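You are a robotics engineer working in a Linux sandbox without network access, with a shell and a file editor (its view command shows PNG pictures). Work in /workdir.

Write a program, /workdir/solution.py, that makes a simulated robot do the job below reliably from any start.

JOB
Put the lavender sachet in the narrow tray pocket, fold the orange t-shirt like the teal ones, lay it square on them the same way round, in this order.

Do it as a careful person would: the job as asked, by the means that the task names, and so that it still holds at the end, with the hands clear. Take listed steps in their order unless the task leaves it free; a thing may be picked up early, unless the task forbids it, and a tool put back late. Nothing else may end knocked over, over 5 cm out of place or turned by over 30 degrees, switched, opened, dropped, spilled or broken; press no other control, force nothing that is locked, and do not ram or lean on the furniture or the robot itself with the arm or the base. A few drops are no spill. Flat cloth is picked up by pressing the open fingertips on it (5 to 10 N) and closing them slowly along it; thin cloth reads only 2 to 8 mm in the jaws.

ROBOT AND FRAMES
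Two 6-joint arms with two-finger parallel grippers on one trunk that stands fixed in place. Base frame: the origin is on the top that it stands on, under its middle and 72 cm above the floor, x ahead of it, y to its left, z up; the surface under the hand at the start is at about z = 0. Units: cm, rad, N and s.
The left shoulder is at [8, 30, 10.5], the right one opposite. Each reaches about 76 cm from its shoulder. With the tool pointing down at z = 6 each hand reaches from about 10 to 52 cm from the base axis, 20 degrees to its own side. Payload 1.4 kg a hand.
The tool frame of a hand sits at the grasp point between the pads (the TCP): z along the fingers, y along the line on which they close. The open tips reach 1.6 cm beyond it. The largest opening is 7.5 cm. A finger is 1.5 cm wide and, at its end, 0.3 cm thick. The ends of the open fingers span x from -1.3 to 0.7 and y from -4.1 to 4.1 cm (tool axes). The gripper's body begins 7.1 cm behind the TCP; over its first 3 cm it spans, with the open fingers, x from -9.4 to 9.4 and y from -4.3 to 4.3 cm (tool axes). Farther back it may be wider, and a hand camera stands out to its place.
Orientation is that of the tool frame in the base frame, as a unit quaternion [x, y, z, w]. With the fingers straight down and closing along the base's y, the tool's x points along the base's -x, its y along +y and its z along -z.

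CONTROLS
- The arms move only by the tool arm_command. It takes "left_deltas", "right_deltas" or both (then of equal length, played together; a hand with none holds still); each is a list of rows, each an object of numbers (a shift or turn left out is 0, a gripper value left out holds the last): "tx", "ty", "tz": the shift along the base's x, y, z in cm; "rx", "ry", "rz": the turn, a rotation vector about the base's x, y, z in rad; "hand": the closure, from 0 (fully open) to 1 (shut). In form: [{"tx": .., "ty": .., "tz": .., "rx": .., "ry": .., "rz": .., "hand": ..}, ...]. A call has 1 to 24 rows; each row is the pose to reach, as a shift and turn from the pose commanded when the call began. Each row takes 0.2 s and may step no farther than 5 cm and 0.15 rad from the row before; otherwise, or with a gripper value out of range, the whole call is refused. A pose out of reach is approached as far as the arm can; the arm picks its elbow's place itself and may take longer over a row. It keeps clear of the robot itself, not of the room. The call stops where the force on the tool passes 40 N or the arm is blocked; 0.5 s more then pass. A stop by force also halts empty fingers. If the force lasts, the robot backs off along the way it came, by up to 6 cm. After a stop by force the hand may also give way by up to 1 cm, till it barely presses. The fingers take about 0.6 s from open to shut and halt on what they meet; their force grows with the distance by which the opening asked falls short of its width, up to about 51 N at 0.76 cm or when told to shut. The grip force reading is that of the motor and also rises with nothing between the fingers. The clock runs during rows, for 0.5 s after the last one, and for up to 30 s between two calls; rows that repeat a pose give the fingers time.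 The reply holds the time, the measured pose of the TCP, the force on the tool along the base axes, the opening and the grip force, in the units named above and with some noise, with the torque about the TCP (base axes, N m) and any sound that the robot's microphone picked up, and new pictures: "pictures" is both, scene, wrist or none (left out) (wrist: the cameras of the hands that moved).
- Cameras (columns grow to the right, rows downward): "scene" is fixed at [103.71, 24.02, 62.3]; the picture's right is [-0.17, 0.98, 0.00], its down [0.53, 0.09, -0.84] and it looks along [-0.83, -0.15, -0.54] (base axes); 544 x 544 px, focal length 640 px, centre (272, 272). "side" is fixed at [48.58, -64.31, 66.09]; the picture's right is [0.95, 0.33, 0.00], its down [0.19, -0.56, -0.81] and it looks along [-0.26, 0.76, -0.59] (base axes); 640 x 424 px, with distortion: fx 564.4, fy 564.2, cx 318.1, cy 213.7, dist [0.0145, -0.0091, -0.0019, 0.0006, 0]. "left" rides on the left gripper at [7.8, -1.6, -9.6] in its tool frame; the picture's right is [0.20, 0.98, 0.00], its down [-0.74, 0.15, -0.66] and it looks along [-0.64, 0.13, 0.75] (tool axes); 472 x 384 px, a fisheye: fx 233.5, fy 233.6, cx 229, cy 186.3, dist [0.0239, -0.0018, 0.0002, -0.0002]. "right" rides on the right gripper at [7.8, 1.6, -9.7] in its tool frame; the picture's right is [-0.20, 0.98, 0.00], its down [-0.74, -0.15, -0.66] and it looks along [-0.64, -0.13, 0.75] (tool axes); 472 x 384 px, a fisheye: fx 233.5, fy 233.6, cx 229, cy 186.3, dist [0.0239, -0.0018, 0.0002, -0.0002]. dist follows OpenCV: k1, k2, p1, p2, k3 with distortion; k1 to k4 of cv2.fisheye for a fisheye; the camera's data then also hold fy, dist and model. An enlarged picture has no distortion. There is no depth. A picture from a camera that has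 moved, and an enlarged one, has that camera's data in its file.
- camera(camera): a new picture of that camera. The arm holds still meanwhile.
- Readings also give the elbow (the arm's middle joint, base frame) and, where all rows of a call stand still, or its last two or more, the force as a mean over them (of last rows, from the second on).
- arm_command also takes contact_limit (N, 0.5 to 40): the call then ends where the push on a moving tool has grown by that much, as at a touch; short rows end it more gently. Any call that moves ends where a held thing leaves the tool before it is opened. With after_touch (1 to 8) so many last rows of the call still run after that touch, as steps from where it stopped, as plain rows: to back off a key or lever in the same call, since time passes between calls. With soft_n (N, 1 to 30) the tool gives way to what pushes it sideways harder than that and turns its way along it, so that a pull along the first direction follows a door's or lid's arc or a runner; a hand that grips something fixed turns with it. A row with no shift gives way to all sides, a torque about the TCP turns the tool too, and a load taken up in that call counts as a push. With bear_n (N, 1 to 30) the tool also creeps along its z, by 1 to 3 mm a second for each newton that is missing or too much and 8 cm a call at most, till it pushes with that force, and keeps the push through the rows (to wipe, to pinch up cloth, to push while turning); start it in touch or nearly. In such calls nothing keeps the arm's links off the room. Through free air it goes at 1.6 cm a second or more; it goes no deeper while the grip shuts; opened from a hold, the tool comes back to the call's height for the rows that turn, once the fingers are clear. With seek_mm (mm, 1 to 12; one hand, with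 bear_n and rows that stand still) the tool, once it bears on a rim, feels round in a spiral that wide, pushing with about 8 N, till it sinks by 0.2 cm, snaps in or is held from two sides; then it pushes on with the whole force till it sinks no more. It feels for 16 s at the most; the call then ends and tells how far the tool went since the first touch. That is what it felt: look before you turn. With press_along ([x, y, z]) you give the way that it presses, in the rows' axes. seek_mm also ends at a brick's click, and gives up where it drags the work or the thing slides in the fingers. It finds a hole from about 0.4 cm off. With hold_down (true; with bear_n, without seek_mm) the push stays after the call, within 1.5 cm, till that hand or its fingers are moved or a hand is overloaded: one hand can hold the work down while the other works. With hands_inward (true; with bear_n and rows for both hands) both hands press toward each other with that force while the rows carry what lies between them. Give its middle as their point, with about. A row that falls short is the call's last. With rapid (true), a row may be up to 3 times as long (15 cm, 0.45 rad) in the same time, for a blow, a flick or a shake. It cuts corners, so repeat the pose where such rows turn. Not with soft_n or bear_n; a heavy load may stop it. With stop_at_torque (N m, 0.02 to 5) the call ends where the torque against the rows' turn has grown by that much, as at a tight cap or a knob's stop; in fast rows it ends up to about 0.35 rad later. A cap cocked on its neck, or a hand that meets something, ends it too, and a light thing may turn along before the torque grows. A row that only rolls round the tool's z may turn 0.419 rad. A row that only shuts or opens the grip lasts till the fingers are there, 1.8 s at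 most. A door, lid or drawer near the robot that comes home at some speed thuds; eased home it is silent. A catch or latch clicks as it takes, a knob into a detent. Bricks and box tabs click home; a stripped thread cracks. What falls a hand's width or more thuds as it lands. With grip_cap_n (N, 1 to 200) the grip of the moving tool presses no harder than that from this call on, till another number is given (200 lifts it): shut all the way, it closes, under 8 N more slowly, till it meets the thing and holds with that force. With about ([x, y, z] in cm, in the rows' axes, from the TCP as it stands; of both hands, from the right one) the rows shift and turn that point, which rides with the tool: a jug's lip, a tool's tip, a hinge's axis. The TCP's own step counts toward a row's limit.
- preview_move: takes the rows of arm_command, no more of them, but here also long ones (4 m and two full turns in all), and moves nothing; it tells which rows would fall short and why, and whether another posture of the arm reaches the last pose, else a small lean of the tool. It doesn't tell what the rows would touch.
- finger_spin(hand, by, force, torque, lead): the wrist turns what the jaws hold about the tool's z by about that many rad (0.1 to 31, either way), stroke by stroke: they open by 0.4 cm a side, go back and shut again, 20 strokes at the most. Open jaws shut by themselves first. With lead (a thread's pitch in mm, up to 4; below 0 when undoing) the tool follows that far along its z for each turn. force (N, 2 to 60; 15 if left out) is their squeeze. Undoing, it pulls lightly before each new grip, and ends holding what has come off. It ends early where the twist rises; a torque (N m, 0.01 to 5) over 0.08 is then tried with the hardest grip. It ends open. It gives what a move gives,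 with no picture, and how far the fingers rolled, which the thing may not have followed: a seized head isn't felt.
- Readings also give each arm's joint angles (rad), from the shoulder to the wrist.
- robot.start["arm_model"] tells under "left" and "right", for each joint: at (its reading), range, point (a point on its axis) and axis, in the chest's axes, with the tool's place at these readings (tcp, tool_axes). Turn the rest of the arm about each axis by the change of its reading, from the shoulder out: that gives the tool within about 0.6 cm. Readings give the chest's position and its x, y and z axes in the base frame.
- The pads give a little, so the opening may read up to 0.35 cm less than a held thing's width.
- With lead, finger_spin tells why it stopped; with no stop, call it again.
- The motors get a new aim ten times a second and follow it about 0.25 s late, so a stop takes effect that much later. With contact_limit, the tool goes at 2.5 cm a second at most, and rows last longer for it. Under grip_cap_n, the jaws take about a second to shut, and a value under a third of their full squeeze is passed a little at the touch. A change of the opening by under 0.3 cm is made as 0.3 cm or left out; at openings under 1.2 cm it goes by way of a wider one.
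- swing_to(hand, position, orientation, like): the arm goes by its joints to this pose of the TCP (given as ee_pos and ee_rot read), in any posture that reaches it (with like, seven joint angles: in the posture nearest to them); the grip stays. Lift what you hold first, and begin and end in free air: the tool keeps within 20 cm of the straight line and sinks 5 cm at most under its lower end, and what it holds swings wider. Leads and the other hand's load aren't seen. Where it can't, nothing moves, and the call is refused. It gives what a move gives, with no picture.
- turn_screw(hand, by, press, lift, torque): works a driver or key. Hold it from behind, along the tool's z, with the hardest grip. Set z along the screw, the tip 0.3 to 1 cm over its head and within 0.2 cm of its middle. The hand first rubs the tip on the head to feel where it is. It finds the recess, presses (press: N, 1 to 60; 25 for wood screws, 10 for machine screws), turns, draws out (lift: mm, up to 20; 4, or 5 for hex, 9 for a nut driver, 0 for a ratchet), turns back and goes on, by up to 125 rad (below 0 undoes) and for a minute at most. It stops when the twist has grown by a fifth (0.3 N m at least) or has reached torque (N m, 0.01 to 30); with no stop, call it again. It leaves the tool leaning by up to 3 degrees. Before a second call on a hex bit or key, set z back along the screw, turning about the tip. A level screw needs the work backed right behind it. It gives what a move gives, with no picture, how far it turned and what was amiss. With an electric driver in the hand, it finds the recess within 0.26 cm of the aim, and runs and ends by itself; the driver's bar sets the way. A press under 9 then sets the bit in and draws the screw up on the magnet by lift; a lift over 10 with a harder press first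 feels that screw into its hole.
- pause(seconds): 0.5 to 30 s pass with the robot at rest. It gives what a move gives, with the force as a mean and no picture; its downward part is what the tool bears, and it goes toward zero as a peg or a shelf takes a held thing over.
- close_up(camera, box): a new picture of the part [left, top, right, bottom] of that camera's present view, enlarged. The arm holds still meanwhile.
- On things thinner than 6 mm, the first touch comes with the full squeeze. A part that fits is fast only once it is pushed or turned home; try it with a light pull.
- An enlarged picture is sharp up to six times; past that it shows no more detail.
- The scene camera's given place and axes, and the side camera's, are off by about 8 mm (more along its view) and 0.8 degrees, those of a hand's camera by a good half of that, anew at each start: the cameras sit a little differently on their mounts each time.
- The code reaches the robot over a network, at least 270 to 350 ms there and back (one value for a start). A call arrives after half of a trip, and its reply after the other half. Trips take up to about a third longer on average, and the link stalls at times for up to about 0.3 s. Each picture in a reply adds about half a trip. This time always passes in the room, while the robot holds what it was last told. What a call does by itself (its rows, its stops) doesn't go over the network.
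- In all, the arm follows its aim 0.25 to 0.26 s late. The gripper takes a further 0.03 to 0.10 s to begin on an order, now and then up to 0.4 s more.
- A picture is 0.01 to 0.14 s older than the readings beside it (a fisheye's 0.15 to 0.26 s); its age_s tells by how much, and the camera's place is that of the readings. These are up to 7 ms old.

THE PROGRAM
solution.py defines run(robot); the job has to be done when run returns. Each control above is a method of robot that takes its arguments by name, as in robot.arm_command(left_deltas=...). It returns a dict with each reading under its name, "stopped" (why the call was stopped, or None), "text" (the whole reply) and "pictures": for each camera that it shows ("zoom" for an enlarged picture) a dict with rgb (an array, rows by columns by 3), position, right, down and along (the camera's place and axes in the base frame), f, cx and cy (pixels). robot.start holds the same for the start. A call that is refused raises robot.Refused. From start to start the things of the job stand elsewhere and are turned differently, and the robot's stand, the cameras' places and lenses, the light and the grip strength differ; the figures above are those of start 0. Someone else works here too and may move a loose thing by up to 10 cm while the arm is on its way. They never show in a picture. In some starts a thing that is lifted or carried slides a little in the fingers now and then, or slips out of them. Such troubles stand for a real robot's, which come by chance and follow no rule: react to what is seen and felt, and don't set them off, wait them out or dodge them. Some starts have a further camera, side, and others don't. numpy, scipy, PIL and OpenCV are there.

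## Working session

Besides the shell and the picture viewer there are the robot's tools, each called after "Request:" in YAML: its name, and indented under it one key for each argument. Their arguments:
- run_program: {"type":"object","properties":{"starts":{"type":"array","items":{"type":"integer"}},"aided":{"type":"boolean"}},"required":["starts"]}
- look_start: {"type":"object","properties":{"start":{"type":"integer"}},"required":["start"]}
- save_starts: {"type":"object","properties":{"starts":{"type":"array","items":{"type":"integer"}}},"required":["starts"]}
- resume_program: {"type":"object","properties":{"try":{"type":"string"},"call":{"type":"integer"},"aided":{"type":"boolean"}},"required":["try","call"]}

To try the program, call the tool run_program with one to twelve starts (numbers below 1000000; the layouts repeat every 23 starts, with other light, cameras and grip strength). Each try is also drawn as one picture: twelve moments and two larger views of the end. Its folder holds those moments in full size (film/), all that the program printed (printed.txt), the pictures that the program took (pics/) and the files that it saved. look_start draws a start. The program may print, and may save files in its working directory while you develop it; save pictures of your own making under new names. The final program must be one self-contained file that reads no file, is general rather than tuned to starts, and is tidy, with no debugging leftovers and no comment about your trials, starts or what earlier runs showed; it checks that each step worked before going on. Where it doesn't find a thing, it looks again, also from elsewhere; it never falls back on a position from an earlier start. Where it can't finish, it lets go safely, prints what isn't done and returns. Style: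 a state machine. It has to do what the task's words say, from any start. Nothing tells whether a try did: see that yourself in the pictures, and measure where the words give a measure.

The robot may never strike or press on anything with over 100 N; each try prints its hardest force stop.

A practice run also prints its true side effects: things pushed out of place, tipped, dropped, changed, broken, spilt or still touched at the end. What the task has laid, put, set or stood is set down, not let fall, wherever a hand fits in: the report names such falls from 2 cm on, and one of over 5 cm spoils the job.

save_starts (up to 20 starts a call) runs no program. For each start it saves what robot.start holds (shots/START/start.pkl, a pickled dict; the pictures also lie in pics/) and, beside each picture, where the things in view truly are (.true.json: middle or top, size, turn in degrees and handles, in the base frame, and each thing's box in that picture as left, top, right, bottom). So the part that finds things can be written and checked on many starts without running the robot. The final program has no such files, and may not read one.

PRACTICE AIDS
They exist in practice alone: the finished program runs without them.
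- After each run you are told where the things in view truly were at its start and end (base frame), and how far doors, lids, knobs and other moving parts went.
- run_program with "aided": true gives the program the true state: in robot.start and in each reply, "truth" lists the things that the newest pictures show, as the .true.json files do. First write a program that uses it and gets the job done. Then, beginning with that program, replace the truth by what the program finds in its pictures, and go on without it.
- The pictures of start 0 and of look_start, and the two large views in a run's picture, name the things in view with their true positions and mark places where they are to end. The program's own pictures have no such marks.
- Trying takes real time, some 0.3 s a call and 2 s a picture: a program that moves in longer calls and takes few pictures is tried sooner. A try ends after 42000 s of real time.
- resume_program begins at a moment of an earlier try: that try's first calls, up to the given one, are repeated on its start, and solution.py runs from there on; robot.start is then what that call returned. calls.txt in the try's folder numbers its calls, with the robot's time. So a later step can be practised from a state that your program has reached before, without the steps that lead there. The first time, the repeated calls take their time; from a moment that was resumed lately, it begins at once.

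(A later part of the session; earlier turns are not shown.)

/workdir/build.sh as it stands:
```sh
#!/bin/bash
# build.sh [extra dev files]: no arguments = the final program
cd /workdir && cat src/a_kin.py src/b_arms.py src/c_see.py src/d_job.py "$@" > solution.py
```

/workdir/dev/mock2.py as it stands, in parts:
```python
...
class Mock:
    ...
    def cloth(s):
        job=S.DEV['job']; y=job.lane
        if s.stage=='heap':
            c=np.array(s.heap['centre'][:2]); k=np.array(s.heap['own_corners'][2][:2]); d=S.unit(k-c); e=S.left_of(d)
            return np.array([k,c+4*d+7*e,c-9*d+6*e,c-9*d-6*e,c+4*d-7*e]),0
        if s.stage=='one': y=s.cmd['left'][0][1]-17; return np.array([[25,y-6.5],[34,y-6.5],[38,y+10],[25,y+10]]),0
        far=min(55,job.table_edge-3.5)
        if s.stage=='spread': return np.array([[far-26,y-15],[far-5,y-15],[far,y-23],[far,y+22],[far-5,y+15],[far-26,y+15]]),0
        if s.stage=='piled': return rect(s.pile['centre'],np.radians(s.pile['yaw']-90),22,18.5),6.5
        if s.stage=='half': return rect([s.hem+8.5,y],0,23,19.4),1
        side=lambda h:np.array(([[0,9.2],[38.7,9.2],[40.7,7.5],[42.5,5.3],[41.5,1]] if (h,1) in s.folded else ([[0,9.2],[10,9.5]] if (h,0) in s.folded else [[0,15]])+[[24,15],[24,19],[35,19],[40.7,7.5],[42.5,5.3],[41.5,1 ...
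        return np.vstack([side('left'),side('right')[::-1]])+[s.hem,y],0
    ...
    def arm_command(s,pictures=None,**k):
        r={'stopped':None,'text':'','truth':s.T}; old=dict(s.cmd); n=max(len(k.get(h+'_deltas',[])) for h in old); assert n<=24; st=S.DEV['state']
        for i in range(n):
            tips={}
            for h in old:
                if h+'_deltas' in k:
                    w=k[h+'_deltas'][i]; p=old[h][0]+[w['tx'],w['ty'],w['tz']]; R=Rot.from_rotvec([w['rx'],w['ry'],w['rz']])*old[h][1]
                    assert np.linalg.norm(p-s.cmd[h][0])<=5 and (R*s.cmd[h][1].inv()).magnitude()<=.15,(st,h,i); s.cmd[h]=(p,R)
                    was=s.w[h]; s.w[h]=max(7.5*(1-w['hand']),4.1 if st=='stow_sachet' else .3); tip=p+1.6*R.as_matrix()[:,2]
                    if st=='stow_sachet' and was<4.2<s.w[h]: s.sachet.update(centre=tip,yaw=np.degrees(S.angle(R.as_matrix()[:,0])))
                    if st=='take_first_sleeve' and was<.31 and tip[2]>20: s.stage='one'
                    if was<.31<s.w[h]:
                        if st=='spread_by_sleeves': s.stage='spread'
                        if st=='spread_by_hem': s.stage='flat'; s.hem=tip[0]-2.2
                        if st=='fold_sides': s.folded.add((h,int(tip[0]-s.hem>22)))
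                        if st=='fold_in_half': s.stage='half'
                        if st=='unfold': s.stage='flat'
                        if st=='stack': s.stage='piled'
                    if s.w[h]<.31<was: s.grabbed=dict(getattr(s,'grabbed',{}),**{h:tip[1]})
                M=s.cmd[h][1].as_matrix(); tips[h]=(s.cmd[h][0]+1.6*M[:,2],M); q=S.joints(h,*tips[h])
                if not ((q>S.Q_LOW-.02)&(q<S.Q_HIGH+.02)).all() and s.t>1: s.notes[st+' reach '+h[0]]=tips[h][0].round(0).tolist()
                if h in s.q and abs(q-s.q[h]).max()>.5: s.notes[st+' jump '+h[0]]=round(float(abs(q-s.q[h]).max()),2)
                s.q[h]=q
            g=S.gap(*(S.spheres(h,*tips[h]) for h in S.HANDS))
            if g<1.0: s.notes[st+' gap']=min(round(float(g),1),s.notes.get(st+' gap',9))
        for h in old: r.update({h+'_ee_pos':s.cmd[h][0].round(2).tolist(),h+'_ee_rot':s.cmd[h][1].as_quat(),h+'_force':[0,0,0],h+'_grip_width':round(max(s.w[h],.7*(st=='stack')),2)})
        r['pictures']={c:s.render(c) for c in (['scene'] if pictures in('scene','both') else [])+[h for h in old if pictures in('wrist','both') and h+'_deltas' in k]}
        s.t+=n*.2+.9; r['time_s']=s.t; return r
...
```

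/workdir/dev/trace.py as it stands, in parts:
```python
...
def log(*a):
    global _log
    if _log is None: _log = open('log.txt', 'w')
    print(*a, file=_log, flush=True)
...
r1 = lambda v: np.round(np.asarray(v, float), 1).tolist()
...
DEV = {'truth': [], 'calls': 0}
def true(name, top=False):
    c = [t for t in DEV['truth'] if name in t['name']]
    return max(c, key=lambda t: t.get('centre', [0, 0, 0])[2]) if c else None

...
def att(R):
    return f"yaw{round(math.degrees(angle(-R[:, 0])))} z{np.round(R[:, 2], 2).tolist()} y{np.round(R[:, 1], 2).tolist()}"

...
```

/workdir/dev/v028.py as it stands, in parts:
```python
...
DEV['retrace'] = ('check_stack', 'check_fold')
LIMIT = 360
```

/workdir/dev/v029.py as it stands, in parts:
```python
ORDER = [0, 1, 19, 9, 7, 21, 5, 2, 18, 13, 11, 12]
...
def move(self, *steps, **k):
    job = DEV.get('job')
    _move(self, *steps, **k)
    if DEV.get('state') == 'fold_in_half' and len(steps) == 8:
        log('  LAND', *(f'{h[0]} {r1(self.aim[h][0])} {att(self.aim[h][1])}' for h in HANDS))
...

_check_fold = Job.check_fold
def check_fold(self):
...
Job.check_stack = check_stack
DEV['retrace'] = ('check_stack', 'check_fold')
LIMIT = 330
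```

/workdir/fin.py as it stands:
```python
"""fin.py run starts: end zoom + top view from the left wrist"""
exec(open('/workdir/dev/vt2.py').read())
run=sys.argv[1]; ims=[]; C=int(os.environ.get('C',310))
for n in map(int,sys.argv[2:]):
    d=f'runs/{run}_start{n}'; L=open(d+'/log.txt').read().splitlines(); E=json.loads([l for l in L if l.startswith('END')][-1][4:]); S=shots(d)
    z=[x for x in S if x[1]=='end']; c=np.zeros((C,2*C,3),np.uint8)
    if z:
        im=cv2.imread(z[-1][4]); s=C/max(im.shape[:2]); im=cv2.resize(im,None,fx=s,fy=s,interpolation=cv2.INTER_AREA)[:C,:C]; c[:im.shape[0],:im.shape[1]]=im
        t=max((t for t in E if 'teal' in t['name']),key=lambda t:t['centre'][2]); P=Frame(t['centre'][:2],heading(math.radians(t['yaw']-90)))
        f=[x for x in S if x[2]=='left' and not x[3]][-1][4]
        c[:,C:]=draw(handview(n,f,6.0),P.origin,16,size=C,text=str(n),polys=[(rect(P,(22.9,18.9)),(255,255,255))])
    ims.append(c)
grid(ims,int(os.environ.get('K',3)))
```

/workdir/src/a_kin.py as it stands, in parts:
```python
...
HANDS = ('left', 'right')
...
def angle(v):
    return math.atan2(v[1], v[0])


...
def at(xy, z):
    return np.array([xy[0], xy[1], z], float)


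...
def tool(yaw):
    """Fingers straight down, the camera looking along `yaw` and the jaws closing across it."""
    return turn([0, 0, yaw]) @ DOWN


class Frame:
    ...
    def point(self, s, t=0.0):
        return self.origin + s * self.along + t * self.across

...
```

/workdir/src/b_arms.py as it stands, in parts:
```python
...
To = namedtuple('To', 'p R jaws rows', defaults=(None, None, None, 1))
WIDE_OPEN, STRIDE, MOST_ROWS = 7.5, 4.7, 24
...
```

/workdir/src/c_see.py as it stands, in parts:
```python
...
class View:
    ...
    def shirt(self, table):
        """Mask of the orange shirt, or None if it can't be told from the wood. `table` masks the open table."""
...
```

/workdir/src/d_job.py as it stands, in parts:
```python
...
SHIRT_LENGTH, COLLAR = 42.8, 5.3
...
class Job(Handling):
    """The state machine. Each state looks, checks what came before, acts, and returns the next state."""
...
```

```bash
cd /workdir && sed -i "s/if st=='fold_in_half': s.stage='half'/if st=='fold_in_half': s.stage='half'; s.hem=tip[0]+3.5/; s/if s.stage=='half': return rect(\[s.hem+8.5,y\]/if s.stage=='half': return rect([s.hem+6.5,y]/" dev/mock2.py && python - <<'E'
s=open('/workdir/dev/v029.py').read()
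a=s.index('ORDER'); b=s.index('_move = ')
s=s[:a]+'''ORDER = [0, 1, 19, 9, 7, 21, 15, 18, 2, 13, 22, 16]
def variants(job, n):
    v = ORDER.index(n % 23) if n % 23 in ORDER else n
    job.OVERHANG = (7.3, 8.3)[v % 2]
    job.ARC = (10.5, 12.5)[v // 2 % 2]
    log('VARIANT over', job.OVERHANG, 'arc', job.ARC)
'''+s[b:]
s=s.replace("_check_fold = Job.check_fold","""_draw = Job.draw_out
def draw_out(self, collar):
    before = self.shirt; f = _draw(self, collar); t = true('orange')
    log('  DRAW by', r1(before.s(f.origin) - collar + SHIRT_LENGTH), 'hem', r1(f.origin), *(f'{h[0]} {r1(self.arms.aim[h][0])} {att(self.arms.aim[h][1])}' for h in HANDS)); return f
Job.draw_out = draw_out

_fold_sides = Job.fold_sides
def fold_sides(self):
    state = _fold_sides(self)
    if state == self.fold_in_half:
        DEV['tag'] = 'strip'; self.arms.move({'left': To(at(self.shirt.point(22), 17), tool(angle(self.shirt.along) - 1.3), WIDE_OPEN)}, look=True); DEV['tag'] = None
    return state
Job.fold_sides = fold_sides

_check_fold = Job.check_fold""").replace("('check_stack', 'check_fold')","('check_stack', 'check_fold', 'fold_sides')").replace("LIMIT = 330","LIMIT = 360")
open('/workdir/dev/v030.py','w').write(s)
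E
./build.sh dev/trace.py dev/v030.py && time OMP_NUM_THREADS=1 python dev/mock2.py; for n in 0 9 15 18 21 13; do grep -E "BLIND|DRAW|LAND" /tmp/mock/start$n/log.txt | cut -c1-230; done
```

```text
0 sim 221 cpu 13 piled {} Done.
1 sim 221 cpu 12 piled {} Done.
2 sim 222 cpu 10 piled {} Done.
3 sim 222 cpu 10 piled {} Done.
4 sim 223 cpu 11 piled {} Done.
5 sim 221 cpu 10 piled {} Done.
6 sim 225 cpu 11 piled {} Done.
7 sim 224 cpu 10 piled {} Done.
8 sim 223 cpu 12 piled {} Done.
9 sim 225 cpu 9 piled {} Done.
10 sim 221 cpu 11 piled {} Done.
11 sim 221 cpu 10 piled {} Done.
12 sim 223 cpu 11 piled {} Done.
13 sim 225 cpu 10 piled {} Done.
14 sim 222 cpu 10 piled {} Done.
15 sim 229 cpu 10 piled {} Done.
16 sim 222 cpu 9 piled {} Done.
17 sim 225 cpu 12 piled {} Done.
18 sim 220 cpu 10 piled {} Done.
19 sim 224 cpu 10 piled {} Done.
20 sim 224 cpu 12 piled {} Done.
21 sim 229 cpu 12 piled {} Done.
22 sim 220 cpu 12 piled {} Done.
  BLIND l st[40.5, 8.0] off0.0 rock0.24 yaw-48 z[0.1, -0.67, -0.73] y[0.84, 0.45, -0.3] r st[39.6, -8.0] off0.0 rock0.24 yaw49 z[0.07, 0.61, -0.79] y[-0.83, 0.47, 0.3]
  DRAW by 5.5 hem [22.0, -3.6] l [60.2, 3.4, 2.6] yaw-51 z[0.2, -0.72, -0.66] y[0.88, 0.43, -0.21] r [59.1, -11.5, 2.6] yaw52 z[0.17, 0.65, -0.74] y[-0.87, 0.46, 0.2]
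  LAND l [19.9, 4.2, 3.0] yaw-124 z[-0.03, -0.43, -0.9] y[0.85, -0.48, 0.2] r [19.8, -11.3, 3.0] yaw123 z[-0.02, 0.43, -0.9] y[-0.86, -0.46, -0.2]
  BLIND l st[39.4, 7.8] off0.0 rock0.24 yaw-38 z[0.25, -0.7, -0.67] y[0.78, 0.55, -0.3] r st[38.6, -7.8] off0.0 rock0.24 yaw44 z[0.17, 0.73, -0.67] y[-0.84, 0.46, 0.3]
  DRAW by 3.0 hem [22.0, -12.9] l [60.2, -5.9, 2.6] yaw-38 z[0.3, -0.74, -0.6] y[0.8, 0.54, -0.26] r [59.3, -20.3, 2.6] yaw45 z[0.18, 0.73, -0.66] y[-0.84, 0.46, 0.28]
  LAND l [18.7, -5.5, 3.0] yaw-124 z[-0.03, -0.43, -0.9] y[0.86, -0.48, 0.2] r [18.8, -20.4, 3.0] yaw111 z[-0.41, 0.42, -0.81] y[-0.86, -0.47, 0.2]
  BLIND l st[40.4, 7.8] off0.0 rock0.24 yaw-54 z[-0.05, -0.47, -0.88] y[0.84, 0.46, -0.3] r st[40.5, -7.8] off0.0 rock0.24 yaw52 z[0.01, 0.55, -0.84] y[-0.84, 0.46, 0.3]
  DRAW by 8.8 hem [22.0, 3.0] l [59.6, 10.2, 2.6] yaw-61 z[0.2, -0.57, -0.8] y[0.9, 0.44, -0.08] r [59.7, -4.5, 2.6] yaw58 z[0.22, 0.65, -0.73] y[-0.89, 0.44, 0.12]
  LAND l [19.9, 10.5, 3.0] yaw-124 z[-0.03, -0.43, -0.9] y[0.86, -0.48, 0.2] r [19.8, -4.6, 3.0] yaw123 z[-0.03, 0.43, -0.9] y[-0.86, -0.47, -0.2]
  BLIND l st[39.3, 7.9] off0.0 rock0.24 yaw-48 z[0.11, -0.67, -0.73] y[0.84, 0.45, -0.3] r st[39.7, -7.9] off0.0 rock0.24 yaw51 z[0.01, 0.54, -0.84] y[-0.83, 0.47, 0.3]
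  DRAW by 7.0 hem [22.0, -7.7] l [59.6, -0.7, 2.6] yaw-51 z[0.21, -0.73, -0.65] y[0.88, 0.43, -0.2] r [59.8, -15.5, 2.6] yaw57 z[0.21, 0.6, -0.77] y[-0.88, 0.46, 0.12]
  LAND l [19.0, 0.0, 3.0] yaw-124 z[-0.03, -0.43, -0.9] y[0.85, -0.48, 0.2] r [18.7, -15.3, 3.0] yaw123 z[-0.02, 0.43, -0.9] y[-0.86, -0.46, -0.2]
  BLIND l st[37.9, 7.8] off0.0 rock0.24 yaw-29 z[0.35, -0.66, -0.67] y[0.69, 0.67, -0.3] r st[39.3, -7.8] off0.0 rock0.24 yaw41 z[0.18, 0.66, -0.73] y[-0.79, 0.54, 0.3]
  DRAW by 3.0 hem [22.0, -14.7] l [59.2, -6.9, 2.6] yaw-29 z[0.35, -0.66, -0.67] y[0.69, 0.67, -0.3] r [60.8, -21.2, 2.6] yaw44 z[0.25, 0.67, -0.7] y[-0.81, 0.54, 0.23]
  LAND l [18.1, -7.4, 3.0] yaw-123 z[-0.02, -0.43, -0.9] y[0.87, -0.46, 0.2] r [18.8, -22.2, 3.0] yaw82 z[-0.37, 0.45, -0.81] y[-0.92, -0.07, 0.39]
  BLIND l st[40.2, 7.9] off0.0 rock0.24 yaw-52 z[0.04, -0.61, -0.79] y[0.85, 0.43, -0.3] r st[39.6, -7.9] off0.0 rock0.24 yaw48 z[0.08, 0.61, -0.79] y[-0.82, 0.49, 0.3]
  DRAW by 7.5 hem [22.0, 3.0] l [60.2, 9.2, 2.6] yaw-57 z[0.2, -0.67, -0.71] y[0.9, 0.41, -0.15] r [59.1, -5.6, 2.6] yaw51 z[0.2, 0.67, -0.72] y[-0.86, 0.47, 0.2]
  LAND l [19.3, 10.7, 3.0] yaw-125 z[-0.04, -0.43, -0.9] y[0.84, -0.5, 0.2] r [18.4, -4.5, 3.0] yaw122 z[-0.01, 0.43, -0.9] y[-0.87, -0.44, -0.2]
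real	2m9.204s
user	3m44.335s
sys	0m20.795s
```

```bash
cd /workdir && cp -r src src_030
```

```text
(no output)
```

Request:
run_program:
  starts: [299,300,318,308,306,320,314,317,301,312,321,315]
  aided: true

```text
start 299: the program ran to its end; ended at 126 s after 55 calls; force stops 1, the hardest at 40 N; side effects: none; picture: runs/030_start299/film.png
truly, at the start (base frame, cm): lavender sachet middle [51.0, 12.0, 1.1], turned 100.0 degrees; narrow tray pocket top [47.3, 30.2, 0.6], turned 91.0 degrees; orange t-shirt middle [28.8, -18.3, 3.2], its own corners (two of the hem, then the upper outer ends) [[36.7, -18.8, 0.1], [29.4, -18.7, 0.1], [25.1, -7.9, 0.1], [33.3, -26.6, 0.1]], the middle of its top edge [20.7, -15.1, 0.5], 21% lying open; folded teal t-shirt middle [30.9, 29.8, 3.7], turned 91.0 degrees; laundry tray middle [34.1, 30.0, 1.2], turned 91.0 degrees; folded teal t-shirt middle [30.6, 30.1, 1.6], turned 90.0 degrees; bulb guard middle [35.7, -33.3, -32.5], turned 90.0 degrees
truly, at the end (base frame, cm): lavender sachet middle [46.9, 30.1, 1.7], turned 90.0 degrees; narrow tray pocket top [47.3, 30.1, 0.6], turned 91.0 degrees; orange t-shirt middle [31.1, -32.1, 0.9], its own corners (two of the hem, then the upper outer ends) [[24.4, -44.7, 3.6], [11.5, -31.9, 1.3], [25.5, -12.5, 1.2], [46.0, -46.6, 1.6]], the middle of its top edge [30.2, -32.8, 2.8], 51% lying open; folded teal t-shirt middle [30.9, 29.7, 3.7], turned 91.0 degrees; folded teal t-shirt middle [30.6, 30.1, 1.6], turned 90.0 degrees; laundry tray middle [34.1, 30.0, 1.2], turned 91.0 degrees
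spread_by_hem: the fingers close on nothing
letting go: stopped in row 2 (left hand): the force on the tool passed its limit at 40 N (the readings are from after the stop); the commanded pose is now the measured one
check_flat: the shirt's sides don't show
spread_by_hem: the right hand cannot work at [ 13.6 -35.5  -0.5]
check_flat: the shirt's sides don't show
spread_by_hem: the right hand cannot work at [ 13.3 -35.6  -0.5]
check_flat: the shirt's sides don't show
spread_by_hem: the right hand cannot work at [ 13.3 -35.6  -0.5]
check_flat: the shirt's sides don't show
Not done: fold the t-shirt; lay it on the pile

start 300: the program ran to its end; ended at 255 s after 99 calls; force stops 0; side effects: none; picture: runs/030_start300/film.png
truly, at the start (base frame, cm): lavender sachet middle [50.2, 17.1, 1.1], turned 96.0 degrees; narrow tray pocket top [44.6, 34.4, 0.6], turned 84.0 degrees; orange t-shirt middle [34.2, -14.9, 3.2], its own corners (two of the hem, then the upper outer ends) [[42.0, -13.5, 0.1], [34.9, -15.1, 0.1], [28.2, -5.6, 0.1], [40.5, -21.9, 0.1]], the middle of its top edge [25.6, -13.6, 0.5], 21% lying open; laundry tray middle [31.4, 35.8, 1.2], turned 84.0 degrees; folded teal t-shirt middle [28.3, 35.9, 3.7], turned 84.0 degrees; folded teal t-shirt middle [28.2, 36.8, 1.6], turned 83.0 degrees
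truly, at the end (base frame, cm): lavender sachet middle [44.5, 34.2, 1.7], turned 84.0 degrees; narrow tray pocket top [44.6, 34.4, 0.6], turned 84.0 degrees; orange t-shirt middle [29.4, 35.4, 6.5], its own corners (two of the hem, then the upper outer ends) [[19.4, 33.1, 4.9], [22.6, 37.8, 5.4], [33.0, 40.5, 7.3], [32.5, 30.6, 5.6]], the middle of its top edge [18.6, 35.8, 5.0], 25% lying open; folded teal t-shirt middle [28.3, 35.9, 3.7], turned 84.0 degrees; folded teal t-shirt middle [28.2, 36.8, 1.6], turned 83.0 degrees; laundry tray middle [31.4, 35.8, 1.2], turned 84.0 degrees
Done.

start 318: the program ran to its end; ended at 250 s after 97 calls; force stops 0; side effects: none; picture: runs/030_start318/film.png
truly, at the start (base frame, cm): lavender sachet middle [52.1, 20.6, 1.1], turned 96.0 degrees; narrow tray pocket top [47.1, 41.6, 0.6], turned 92.0 degrees; orange t-shirt middle [38.6, -5.7, 3.2], its own corners (two of the hem, then the upper outer ends) [[46.0, -2.8, 0.1], [39.4, -5.8, 0.1], [30.8, 2.1, 0.1], [46.2, -11.3, 0.1]], the middle of its top edge [29.9, -6.2, 0.5], 20% lying open; folded teal t-shirt middle [30.7, 40.7, 3.7], turned 93.0 degrees; laundry tray middle [33.8, 41.1, 1.2], turned 92.0 degrees; folded teal t-shirt middle [30.2, 40.9, 1.6], turned 92.0 degrees; tap pin middle [38.7, 15.0, -30.8], turned 90.0 degrees
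truly, at the end (base frame, cm): lavender sachet middle [46.9, 41.7, 1.7], turned 95.0 degrees; narrow tray pocket top [47.1, 41.6, 0.6], turned 92.0 degrees; orange t-shirt middle [32.3, 40.0, 6.2], its own corners (two of the hem, then the upper outer ends) [[22.6, 38.7, 5.6], [23.2, 43.7, 5.6], [32.3, 47.3, 6.2], [37.1, 32.1, 5.5]], the middle of its top edge [21.6, 38.6, 5.8], 28% lying open; folded teal t-shirt middle [30.6, 40.5, 3.7], turned 92.0 degrees; folded teal t-shirt middle [30.2, 40.9, 1.6], turned 92.0 degrees; laundry tray middle [33.8, 41.1, 1.2], turned 92.0 degrees
Done.

start 308: the program ran to its end; ended at 266 s after 100 calls; force stops 0; side effects: none; picture: runs/030_start308/film.png
truly, at the start (base frame, cm): lavender sachet middle [50.7, 0.3, 1.1], turned 107.0 degrees; narrow tray pocket top [47.2, 19.0, 0.6], turned 90.0 degrees; orange t-shirt middle [28.9, -26.2, 3.2], its own corners (two of the hem, then the upper outer ends) [[36.6, -27.9, 0.1], [29.4, -26.7, 0.1], [26.8, -15.4, 0.1], [32.1, -35.1, 0.1]], the middle of its top edge [21.4, -21.8, 0.5], 21% lying open; folded teal t-shirt middle [30.9, 18.8, 3.7], turned 90.0 degrees; laundry tray middle [34.0, 19.0, 1.2], turned 90.0 degrees; folded teal t-shirt middle [30.6, 19.2, 1.6], turned 89.0 degrees
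truly, at the end (base frame, cm): lavender sachet middle [46.8, 18.1, 1.7], turned 84.0 degrees; narrow tray pocket top [47.2, 19.0, 0.6], turned 90.0 degrees; orange t-shirt middle [32.1, 19.7, 6.6], its own corners (two of the hem, then the upper outer ends) [[24.2, 16.6, 6.1], [27.8, 24.5, 6.7], [35.3, 21.8, 5.3], [35.6, 14.3, 6.5]], the middle of its top edge [21.7, 20.5, 4.9], 23% lying open; folded teal t-shirt middle [30.8, 18.8, 3.7], turned 90.0 degrees; folded teal t-shirt middle [30.6, 19.2, 1.6], turned 89.0 degrees; laundry tray middle [34.0, 19.0, 1.2], turned 90.0 degrees
Done.

start 306: the program ran to its end; ended at 272 s after 96 calls; force stops 0; side effects: none; picture: runs/030_start306/film.png
truly, at the start (base frame, cm): lavender sachet middle [48.4, 1.8, 1.1], turned 126.0 degrees; narrow tray pocket top [47.5, 20.7, 0.6], turned 89.0 degrees; orange t-shirt middle [31.1, -24.9, 3.2], its own corners (two of the hem, then the upper outer ends) [[38.8, -22.9, 0.1], [31.8, -25.1, 0.1], [24.3, -16.2, 0.1], [38.0, -31.3, 0.1]], the middle of its top edge [22.4, -24.3, 0.5], 20% lying open; folded teal t-shirt middle [31.2, 20.8, 3.7], turned 89.0 degrees; laundry tray middle [34.3, 20.9, 1.2], turned 89.0 degrees; folded teal t-shirt middle [30.9, 21.3, 1.6], turned 88.0 degrees; wick burner middle [41.3, 40.0, -32.4], turned 90.0 degrees
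truly, at the end (base frame, cm): lavender sachet middle [47.2, 19.5, 1.7], turned 87.0 degrees; narrow tray pocket top [47.5, 20.7, 0.6], turned 89.0 degrees; orange t-shirt middle [31.5, 20.0, 6.2], its own corners (two of the hem, then the upper outer ends) [[25.1, 16.4, 6.2], [26.7, 25.6, 6.5], [33.6, 22.0, 5.5], [29.0, 16.8, 5.7]], the middle of its top edge [20.3, 19.2, 5.6], 28% lying open; folded teal t-shirt middle [31.1, 20.8, 3.7], turned 89.0 degrees; folded teal t-shirt middle [30.9, 21.3, 1.6], turned 88.0 degrees; laundry tray middle [34.3, 20.9, 1.2], turned 89.0 degrees
Done.

start 320: the program ran to its end; ended at 251 s after 97 calls; force stops 0; side effects: none; picture: runs/030_start320/film.png
truly, at the start (base frame, cm): lavender sachet middle [48.2, -0.9, 1.1], turned 100.0 degrees; narrow tray pocket top [47.3, 19.0, 0.6], turned 90.0 degrees; orange t-shirt middle [29.0, -26.8, 3.2], its own corners (two of the hem, then the upper outer ends) [[36.7, -25.0, 0.1], [29.7, -27.0, 0.1], [22.4, -17.9, 0.1], [35.7, -33.4, 0.1]], the middle of its top edge [20.3, -25.9, 0.5], 21% lying open; folded teal t-shirt middle [30.9, 18.8, 3.7], turned 90.0 degrees; laundry tray middle [34.0, 19.0, 1.2], turned 90.0 degrees; folded teal t-shirt middle [30.6, 19.2, 1.6], turned 89.0 degrees
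truly, at the end (base frame, cm): lavender sachet middle [47.2, 19.4, 1.7], turned 86.0 degrees; narrow tray pocket top [47.2, 19.0, 0.6], turned 90.0 degrees; orange t-shirt middle [32.0, 19.3, 6.4], its own corners (two of the hem, then the upper outer ends) [[24.0, 13.1, 5.3], [25.5, 21.7, 7.1], [32.3, 24.1, 5.9], [36.6, 12.5, 6.6]], the middle of its top edge [22.6, 19.0, 4.9], 26% lying open; folded teal t-shirt middle [30.9, 18.8, 3.7], turned 90.0 degrees; folded teal t-shirt middle [30.6, 19.2, 1.6], turned 89.0 degrees; laundry tray middle [34.0, 19.0, 1.2], turned 90.0 degrees
Done.

start 314: the program ran to its end; ended at 285 s after 100 calls; force stops 0; side effects: none; picture: runs/030_start314/film.png
truly, at the start (base frame, cm): lavender sachet middle [45.1, 24.4, 1.1], turned 85.0 degrees; narrow tray pocket top [42.0, 44.9, 0.6], turned 89.0 degrees; orange t-shirt middle [35.1, -3.1, 3.2], its own corners (two of the hem, then the upper outer ends) [[42.8, -1.0, 0.1], [35.8, -3.3, 0.1], [28.3, 5.6, 0.1], [42.0, -9.5, 0.1]], the middle of its top edge [26.4, -2.5, 0.5], 21% lying open; laundry tray middle [28.8, 45.1, 1.2], turned 89.0 degrees; folded teal t-shirt middle [25.6, 44.9, 3.7], turned 90.0 degrees; folded teal t-shirt middle [25.4, 45.4, 1.6], turned 89.0 degrees
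truly, at the end (base frame, cm): lavender sachet middle [41.7, 44.7, 1.7], turned -92.0 degrees; narrow tray pocket top [42.0, 44.9, 0.6], turned 89.0 degrees; orange t-shirt middle [27.5, 44.4, 6.6], its own corners (two of the hem, then the upper outer ends) [[20.0, 40.4, 4.9], [20.1, 47.2, 6.0], [29.0, 50.4, 8.1], [31.9, 37.9, 6.6]], the middle of its top edge [16.6, 43.3, 4.9], 25% lying open; folded teal t-shirt middle [25.6, 44.9, 3.7], turned 90.0 degrees; folded teal t-shirt middle [25.4, 45.4, 1.6], turned 89.0 degrees; laundry tray middle [28.7, 45.1, 1.2], turned 89.0 degrees
Done.

start 317: the program ran to its end; ended at 244 s after 97 calls; force stops 0; side effects: none; picture: runs/030_start317/film.png
truly, at the start (base frame, cm): lavender sachet middle [45.3, 6.3, 1.1], turned 111.0 degrees; narrow tray pocket top [42.7, 26.2, 0.6], turned 94.0 degrees; orange t-shirt middle [27.0, -21.6, 3.2], its own corners (two of the hem, then the upper outer ends) [[34.8, -20.1, 0.1], [27.7, -21.8, 0.1], [20.9, -12.4, 0.1], [33.4, -28.5, 0.1]], the middle of its top edge [18.4, -20.3, 0.5], 21% lying open; laundry tray middle [29.5, 25.4, 1.2], turned 94.0 degrees; folded teal t-shirt middle [26.4, 25.0, 3.7], turned 94.0 degrees; folded teal t-shirt middle [25.9, 25.1, 1.6], turned 93.0 degrees
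truly, at the end (base frame, cm): lavender sachet middle [43.1, 25.9, 1.7], turned 93.0 degrees; narrow tray pocket top [42.7, 26.2, 0.6], turned 94.0 degrees; orange t-shirt middle [27.7, 24.9, 6.3], its own corners (two of the hem, then the upper outer ends) [[19.4, 20.9, 5.7], [19.0, 27.3, 6.1], [29.2, 31.0, 6.2], [34.3, 18.8, 7.2]], the middle of its top edge [16.3, 24.8, 4.9], 26% lying open; folded teal t-shirt middle [26.4, 25.0, 3.7], turned 94.0 degrees; folded teal t-shirt middle [25.9, 25.1, 1.6], turned 93.0 degrees; laundry tray middle [29.5, 25.4, 1.2], turned 94.0 degrees
Done.

start 301: the program ran to its end; ended at 237 s after 97 calls; force stops 0; side effects: none; picture: runs/030_start301/film.png
truly, at the start (base frame, cm): lavender sachet middle [51.3, 0.7, 1.1], turned 85.0 degrees; narrow tray pocket top [47.5, 21.4, 0.6], turned 92.0 degrees; orange t-shirt middle [36.3, -31.3, 3.2], its own corners (two of the hem, then the upper outer ends) [[44.1, -29.8, 0.1], [37.0, -31.5, 0.1], [30.1, -22.1, 0.1], [42.8, -38.2, 0.1]], the middle of its top edge [27.7, -30.1, 0.5], 20% lying open; folded teal t-shirt middle [31.2, 20.6, 3.7], turned 92.0 degrees; laundry tray middle [34.3, 20.9, 1.2], turned 92.0 degrees; folded teal t-shirt middle [30.7, 20.9, 1.6], turned 91.0 degrees
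truly, at the end (base frame, cm): lavender sachet middle [47.3, 21.0, 1.7], turned 88.0 degrees; narrow tray pocket top [47.5, 21.4, 0.6], turned 92.0 degrees; orange t-shirt middle [33.1, 20.6, 6.5], its own corners (two of the hem, then the upper outer ends) [[25.1, 13.1, 4.9], [23.5, 23.4, 6.2], [34.1, 21.4, 5.9], [37.3, 14.2, 6.3]], the middle of its top edge [22.1, 21.3, 5.0], 25% lying open; folded teal t-shirt middle [31.2, 20.6, 3.7], turned 92.0 degrees; folded teal t-shirt middle [30.7, 20.9, 1.6], turned 91.0 degrees; laundry tray middle [34.3, 20.9, 1.2], turned 92.0 degrees
Done.

start 312: the program ran to its end; ended at 266 s after 94 calls; force stops 0; side effects: none; picture: runs/030_start312/film.png
truly, at the start (base frame, cm): lavender sachet middle [45.9, 20.6, 1.1], turned 111.0 degrees; narrow tray pocket top [42.3, 39.0, 0.6], turned 90.0 degrees; orange t-shirt middle [35.0, -5.0, 3.2], its own corners (two of the hem, then the upper outer ends) [[42.7, -2.9, 0.1], [35.7, -5.2, 0.1], [28.2, 3.7, 0.1], [41.9, -11.4, 0.1]], the middle of its top edge [26.3, -4.4, 0.5], 20% lying open; laundry tray middle [29.0, 39.0, 1.2], turned 90.0 degrees; folded teal t-shirt middle [25.9, 38.8, 3.7], turned 90.0 degrees; folded teal t-shirt middle [25.6, 39.2, 1.6], turned 89.0 degrees
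truly, at the end (base frame, cm): lavender sachet middle [42.2, 39.1, 1.7], turned 88.0 degrees; narrow tray pocket top [42.2, 39.0, 0.6], turned 90.0 degrees; orange t-shirt middle [26.9, 39.5, 6.5], its own corners (two of the hem, then the upper outer ends) [[16.8, 34.9, 5.2], [18.8, 40.6, 6.5], [31.2, 46.3, 6.7], [31.1, 34.8, 5.6]], the middle of its top edge [16.5, 39.0, 5.0], 25% lying open; folded teal t-shirt middle [25.9, 38.8, 3.7], turned 90.0 degrees; folded teal t-shirt middle [25.6, 39.2, 1.6], turned 89.0 degrees; laundry tray middle [29.0, 39.0, 1.2], turned 90.0 degrees
Not done: lay it on the pile

start 321: the program ran to its end; ended at 245 s after 96 calls; force stops 0; side effects: none; picture: runs/030_start321/film.png
truly, at the start (base frame, cm): lavender sachet middle [50.1, 0.7, 1.1], turned 96.0 degrees; narrow tray pocket top [45.2, 21.8, 0.6], turned 95.0 degrees; orange t-shirt middle [37.5, -30.7, 3.2], its own corners (two of the hem, then the upper outer ends) [[45.4, -30.0, 0.1], [38.2, -31.1, 0.1], [32.2, -21.1, 0.1], [43.3, -38.2, 0.1]], the middle of its top edge [29.1, -28.8, 0.5], 21% lying open; laundry tray middle [32.0, 20.7, 1.2], turned 95.0 degrees; folded teal t-shirt middle [28.9, 20.2, 3.7], turned 95.0 degrees; folded teal t-shirt middle [28.4, 20.2, 1.6], turned 94.0 degrees
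truly, at the end (base frame, cm): lavender sachet middle [45.1, 21.7, 1.7], turned 92.0 degrees; narrow tray pocket top [45.2, 21.8, 0.6], turned 95.0 degrees; orange t-shirt middle [30.4, 21.4, 6.2], its own corners (two of the hem, then the upper outer ends) [[21.9, 18.7, 5.7], [22.3, 24.2, 6.1], [33.5, 26.0, 6.2], [32.9, 15.5, 5.8]], the middle of its top edge [18.4, 21.0, 4.9], 28% lying open; folded teal t-shirt middle [28.9, 20.2, 3.7], turned 95.0 degrees; folded teal t-shirt middle [28.4, 20.2, 1.6], turned 94.0 degrees; laundry tray middle [32.0, 20.7, 1.2], turned 95.0 degrees
Not done: lay it on the pile

start 315: the program ran to its end; ended at 254 s after 96 calls; force stops 0; side effects: none; picture: runs/030_start315/film.png
truly, at the start (base frame, cm): lavender sachet middle [53.4, 6.6, 1.1], turned 94.0 degrees; narrow tray pocket top [52.3, 24.0, 0.6], turned 90.0 degrees; orange t-shirt middle [32.4, -23.5, 3.2], its own corners (two of the hem, then the upper outer ends) [[39.7, -20.4, 0.1], [33.2, -23.6, 0.1], [24.5, -15.8, 0.1], [40.2, -28.9, 0.1]], the middle of its top edge [23.8, -24.1, 0.5], 21% lying open; folded teal t-shirt middle [35.9, 23.8, 3.7], turned 90.0 degrees; folded teal t-shirt middle [35.6, 24.2, 1.6], turned 89.0 degrees; laundry tray middle [39.0, 24.0, 1.2], turned 90.0 degrees
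truly, at the end (base frame, cm): lavender sachet middle [51.9, 22.7, 1.7], turned 90.0 degrees; narrow tray pocket top [52.2, 24.0, 0.6], turned 90.0 degrees; orange t-shirt middle [37.4, 22.8, 6.3], its own corners (two of the hem, then the upper outer ends) [[28.7, 20.6, 5.8], [29.0, 26.6, 5.7], [39.6, 26.0, 5.9], [42.6, 15.2, 6.5]], the middle of its top edge [26.6, 22.7, 4.9], 26% lying open; folded teal t-shirt middle [35.8, 23.8, 3.7], turned 90.0 degrees; folded teal t-shirt middle [35.5, 24.2, 1.6], turned 89.0 degrees; laundry tray middle [38.9, 24.0, 1.2], turned 90.0 degrees
Done.
```

```bash
cd /workdir; S="300 318 308 306 320 314 317 301 312 321 315"; python pk2.py 030 $S; python hs.py 030; C=250 python fin.py 030 $S
```

```text
300 table neck -5.1 far 14.2 hem-1.9 n2f 19.2 w 20.1/13.1 top4.4 yaw  4 ax  2 | seen -5.5 16.0 pile -0.6 hands 3.9>-1.4(cmd-1.8) t-0.5 yaw0>-3 FOLD[] | end neck -9.6 far  8.3 n2f 17.9 ctr -0.8 t -1.1  0.3 w 20.5/15.6 yaw  3 ax  5 top9.6
318 table neck -3.2 far 16.7 hem-1.7 n2f 19.9 w 19.3/19.5 top4.4 yaw -3 ax  4 | seen -4.7 17.8 pile -0.2 hands 3.9>-2.3(cmd-2.8) t-0.5 yaw-3>-3 FOLD[] | end neck -9.1 far 10.1 n2f 19.1 ctr  0.4 t -1.6 -0.6 w 19.5/19.9 yaw -1 ax  3 top8.9
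308 table neck -5.0 far 14.8 hem 0.8 n2f 19.7 w 16.9/15.2 top5.1 yaw  6 ax  1 | seen -6.5 16.0 pile -0.6 hands 3.8>-1.3(cmd-1.6) t-0.0 yaw2>-3 FOLD[] | end neck -9.1 far  9.4 n2f 18.5 ctr  0.1 t  1.7  0.9 w 17.1/14.1 yaw  2 ax -2 top9.4
306 table neck -5.7 far 14.8 hem-0.1 n2f 20.5 w 20.6/16.8 top4.5 yaw -3 ax  3 | seen -4.6 17.3 pile -0.2 hands 3.5>-2.1(cmd-2.4) t0.1 yaw-1>-3 FOLD[] | end neck-10.8 far  8.9 n2f 19.7 ctr -1.0 t -1.8 -0.6 w 20.5/17.2 yaw -2 ax  3 top8.6
320 table neck -5.6 far 14.9 hem-1.6 n2f 20.5 w 18.5/16.8 top4.2 yaw  1 ax  3 | seen -6.4 16.0 pile -0.3 hands 3.8>-1.0(cmd-1.4) t-0.6 yaw0>-2 FOLD[] | end neck -8.3 far  9.6 n2f 17.9 ctr  0.5 t  0.2  0.3 w 18.2/18.0 yaw  0 ax  0 top9.1
314 table neck -3.7 far 16.2 hem-0.7 n2f 20.0 w 19.7/15.2 top4.6 yaw -4 ax -0 | seen -4.0 17.6 pile  0.5 hands 4.3>-1.5(cmd-1.9) t-1.0 yaw0>-5 FOLD[] | end neck -9.0 far  9.6 n2f 18.6 ctr  0.2 t -1.6 -0.6 w 19.3/14.2 yaw -2 ax  3 top9.8
317 table neck -5.6 far 14.8 hem-1.3 n2f 20.3 w 18.3/13.9 top5.9 yaw -5 ax -2 | seen -5.8 16.3 pile -0.2 hands 3.9>-1.3(cmd-1.8) t-1.0 yaw2>-2 FOLD[] | end neck-10.1 far  9.5 n2f 19.6 ctr -0.4 t  0.5 -0.4 w 18.3/15.9 yaw -4 ax -3 top9.6
301 table neck -4.0 far 15.5 hem-2.8 n2f 19.5 w 18.9/18.0 top5.4 yaw -2 ax -3 | seen -5.4 16.0 pile  0.1 hands 4.0>-0.9(cmd-1.2) t-0.4 yaw2>-3 FOLD[] | end neck -9.1 far 10.0 n2f 19.1 ctr  0.4 t  1.0  0.6 w 19.4/16.7 yaw -1 ax -1 top9.4
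312 table neck -4.3 far 14.3 hem-2.2 n2f 18.6 w 19.5/14.3 top4.5 yaw  4 ax -0 | seen -5.6 16.0 pile -0.1 hands 3.9>-1.1(cmd-1.7) t-0.3 yaw1>-4 FOLD[] | end neck -9.4 far  8.5 n2f 17.9 ctr -0.5 t  0.2  0.6 w 19.1/16.0 yaw  4 ax  1 top9.9
321 table neck -4.8 far 16.1 hem-1.0 n2f 20.9 w 19.6/15.8 top4.3 yaw  1 ax -1 | seen -4.8 17.5 pile  0.3 hands 3.7>-1.6(cmd-2.0) t0.6 yaw1>-4 FOLD[] | end neck-10.4 far 10.3 n2f 20.7 ctr -0.2 t  1.7  1.0 w 19.8/16.5 yaw -0 ax -2 top8.9
315 table neck -4.7 far 15.7 hem-1.4 n2f 20.4 w 17.7/13.5 top4.9 yaw -0 ax  3 | seen -4.7 16.2 pile -0.2 hands 3.6>-1.4(cmd-1.9) t-0.5 yaw-0>-4 FOLD[] | end neck -9.2 far 10.2 n2f 19.4 ctr  0.4 t -1.1 -0.4 w 17.6/16.0 yaw  1 ax  2 top9.0
030_start300  flat hem[-7.9 -5.2] neck 34.7 | strip near[-8.3 -7.9] hem[-8.  -5.4] neck 33.3 top4.3 | land[-4.1, -3.9] hem[-3.1 -0.9] neck -5.2 far 14.0 n2f 19.2 top4.4 over 8.3 arc 10.5
030_start301  flat hem[-4.3 -4.3] neck 36.8 | strip near[-5.4 -5.5] hem[-6.3 -4.8] neck 35.6 top4.6 | land[-4.0, -2.4] hem[-3.8 -2.9] neck -4.6 far 15.0 n2f 19.5 top5.4 over 7.3 arc 10.5
030_start306  flat hem[-6. -4.] neck 35.3 | strip near[-7.2 -7.5] hem[-5.5 -3.5] neck 34.6 top4.3 | land[-2.8, -2.5] hem[-1.6  1.5] neck -5.9 far 14.7 n2f 20.5 top4.5 over 7.3 arc 10.5
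030_start308  flat hem[-4.6 -4.4] neck 37.3 | strip near[-5.5 -5.7] hem[-3.6 -1.2] neck 35.0 top4.7 | land[-5.3, -3.3] hem[-0.9  1.1] neck -5.6 far 14.1 n2f 19.7 top5.1 over 8.3 arc 12.5
030_start312  flat hem[-10.8  -8.3] neck 31.6 | strip near[-10.7 -10.8] hem[-10.2  -8.1] neck 30.3 top4.3 | land[-4.3, -3.8] hem[-4.1 -1.7] neck -5.0 far 13.6 n2f 18.6 top4.5 over 8.3 arc 10.5
030_start314  flat hem[-9.8 -8.2] neck 32.1 | strip near[-10.6 -10.1] hem[-10.1  -8.4] neck 30.8 top4.2 | land[-3.0, -3.1] hem[-1.6  0.2] neck -3.7 far 16.2 n2f 19.9 top4.6 over 7.3 arc 12.5
030_start315  flat hem[-6.8 -6. ] neck 34.7 | strip near[-8.5 -8. ] hem[-7.1 -6.7] neck 33.6 top4.1 | land[-4.3, -3.8] hem[-1.4 -1.4] neck -4.7 far 15.8 n2f 20.5 top4.9 over 8.3 arc 12.5
030_start317  flat hem[-8.7 -8.7] neck 32.1 | strip near[-10.2 -10.3] hem[-9.4 -9.7] neck 31.1 top4.2 | land[-4.7, -3.4] hem[-0.7 -1.9] neck -5.6 far 14.8 n2f 20.3 top5.9 over 8.3 arc 12.5
030_start318  flat hem[-8.  -6.3] neck 34.3 | strip near[-8.6 -8.2] hem[-7.7 -8. ] neck 33.3 top4.1 | land[-3.0, -2.1] hem[-2.2 -1.4] neck -3.1 far 16.7 n2f 19.8 top4.4 over 7.3 arc 12.5
030_start320  flat hem[-4.1 -2.6] neck 37.9 | strip near[-5.4 -5.1] hem[-5.2 -1.9] neck 36.5 top4.2 | land[-4.3, -3.3] hem[-3.  -0.1] neck -5.5 far 15.0 n2f 20.5 top4.2 over 8.3 arc 10.5
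030_start321  flat hem[-4.7 -4. ] neck 37.2 | strip near[-5.4 -5.5] hem[-4.8 -4.6] neck 36.3 top3.8 | land[-4.1, -1.9] hem[-1.1 -0.8] neck -4.8 far 16.1 n2f 20.9 top4.3 over 7.3 arc 12.5
```

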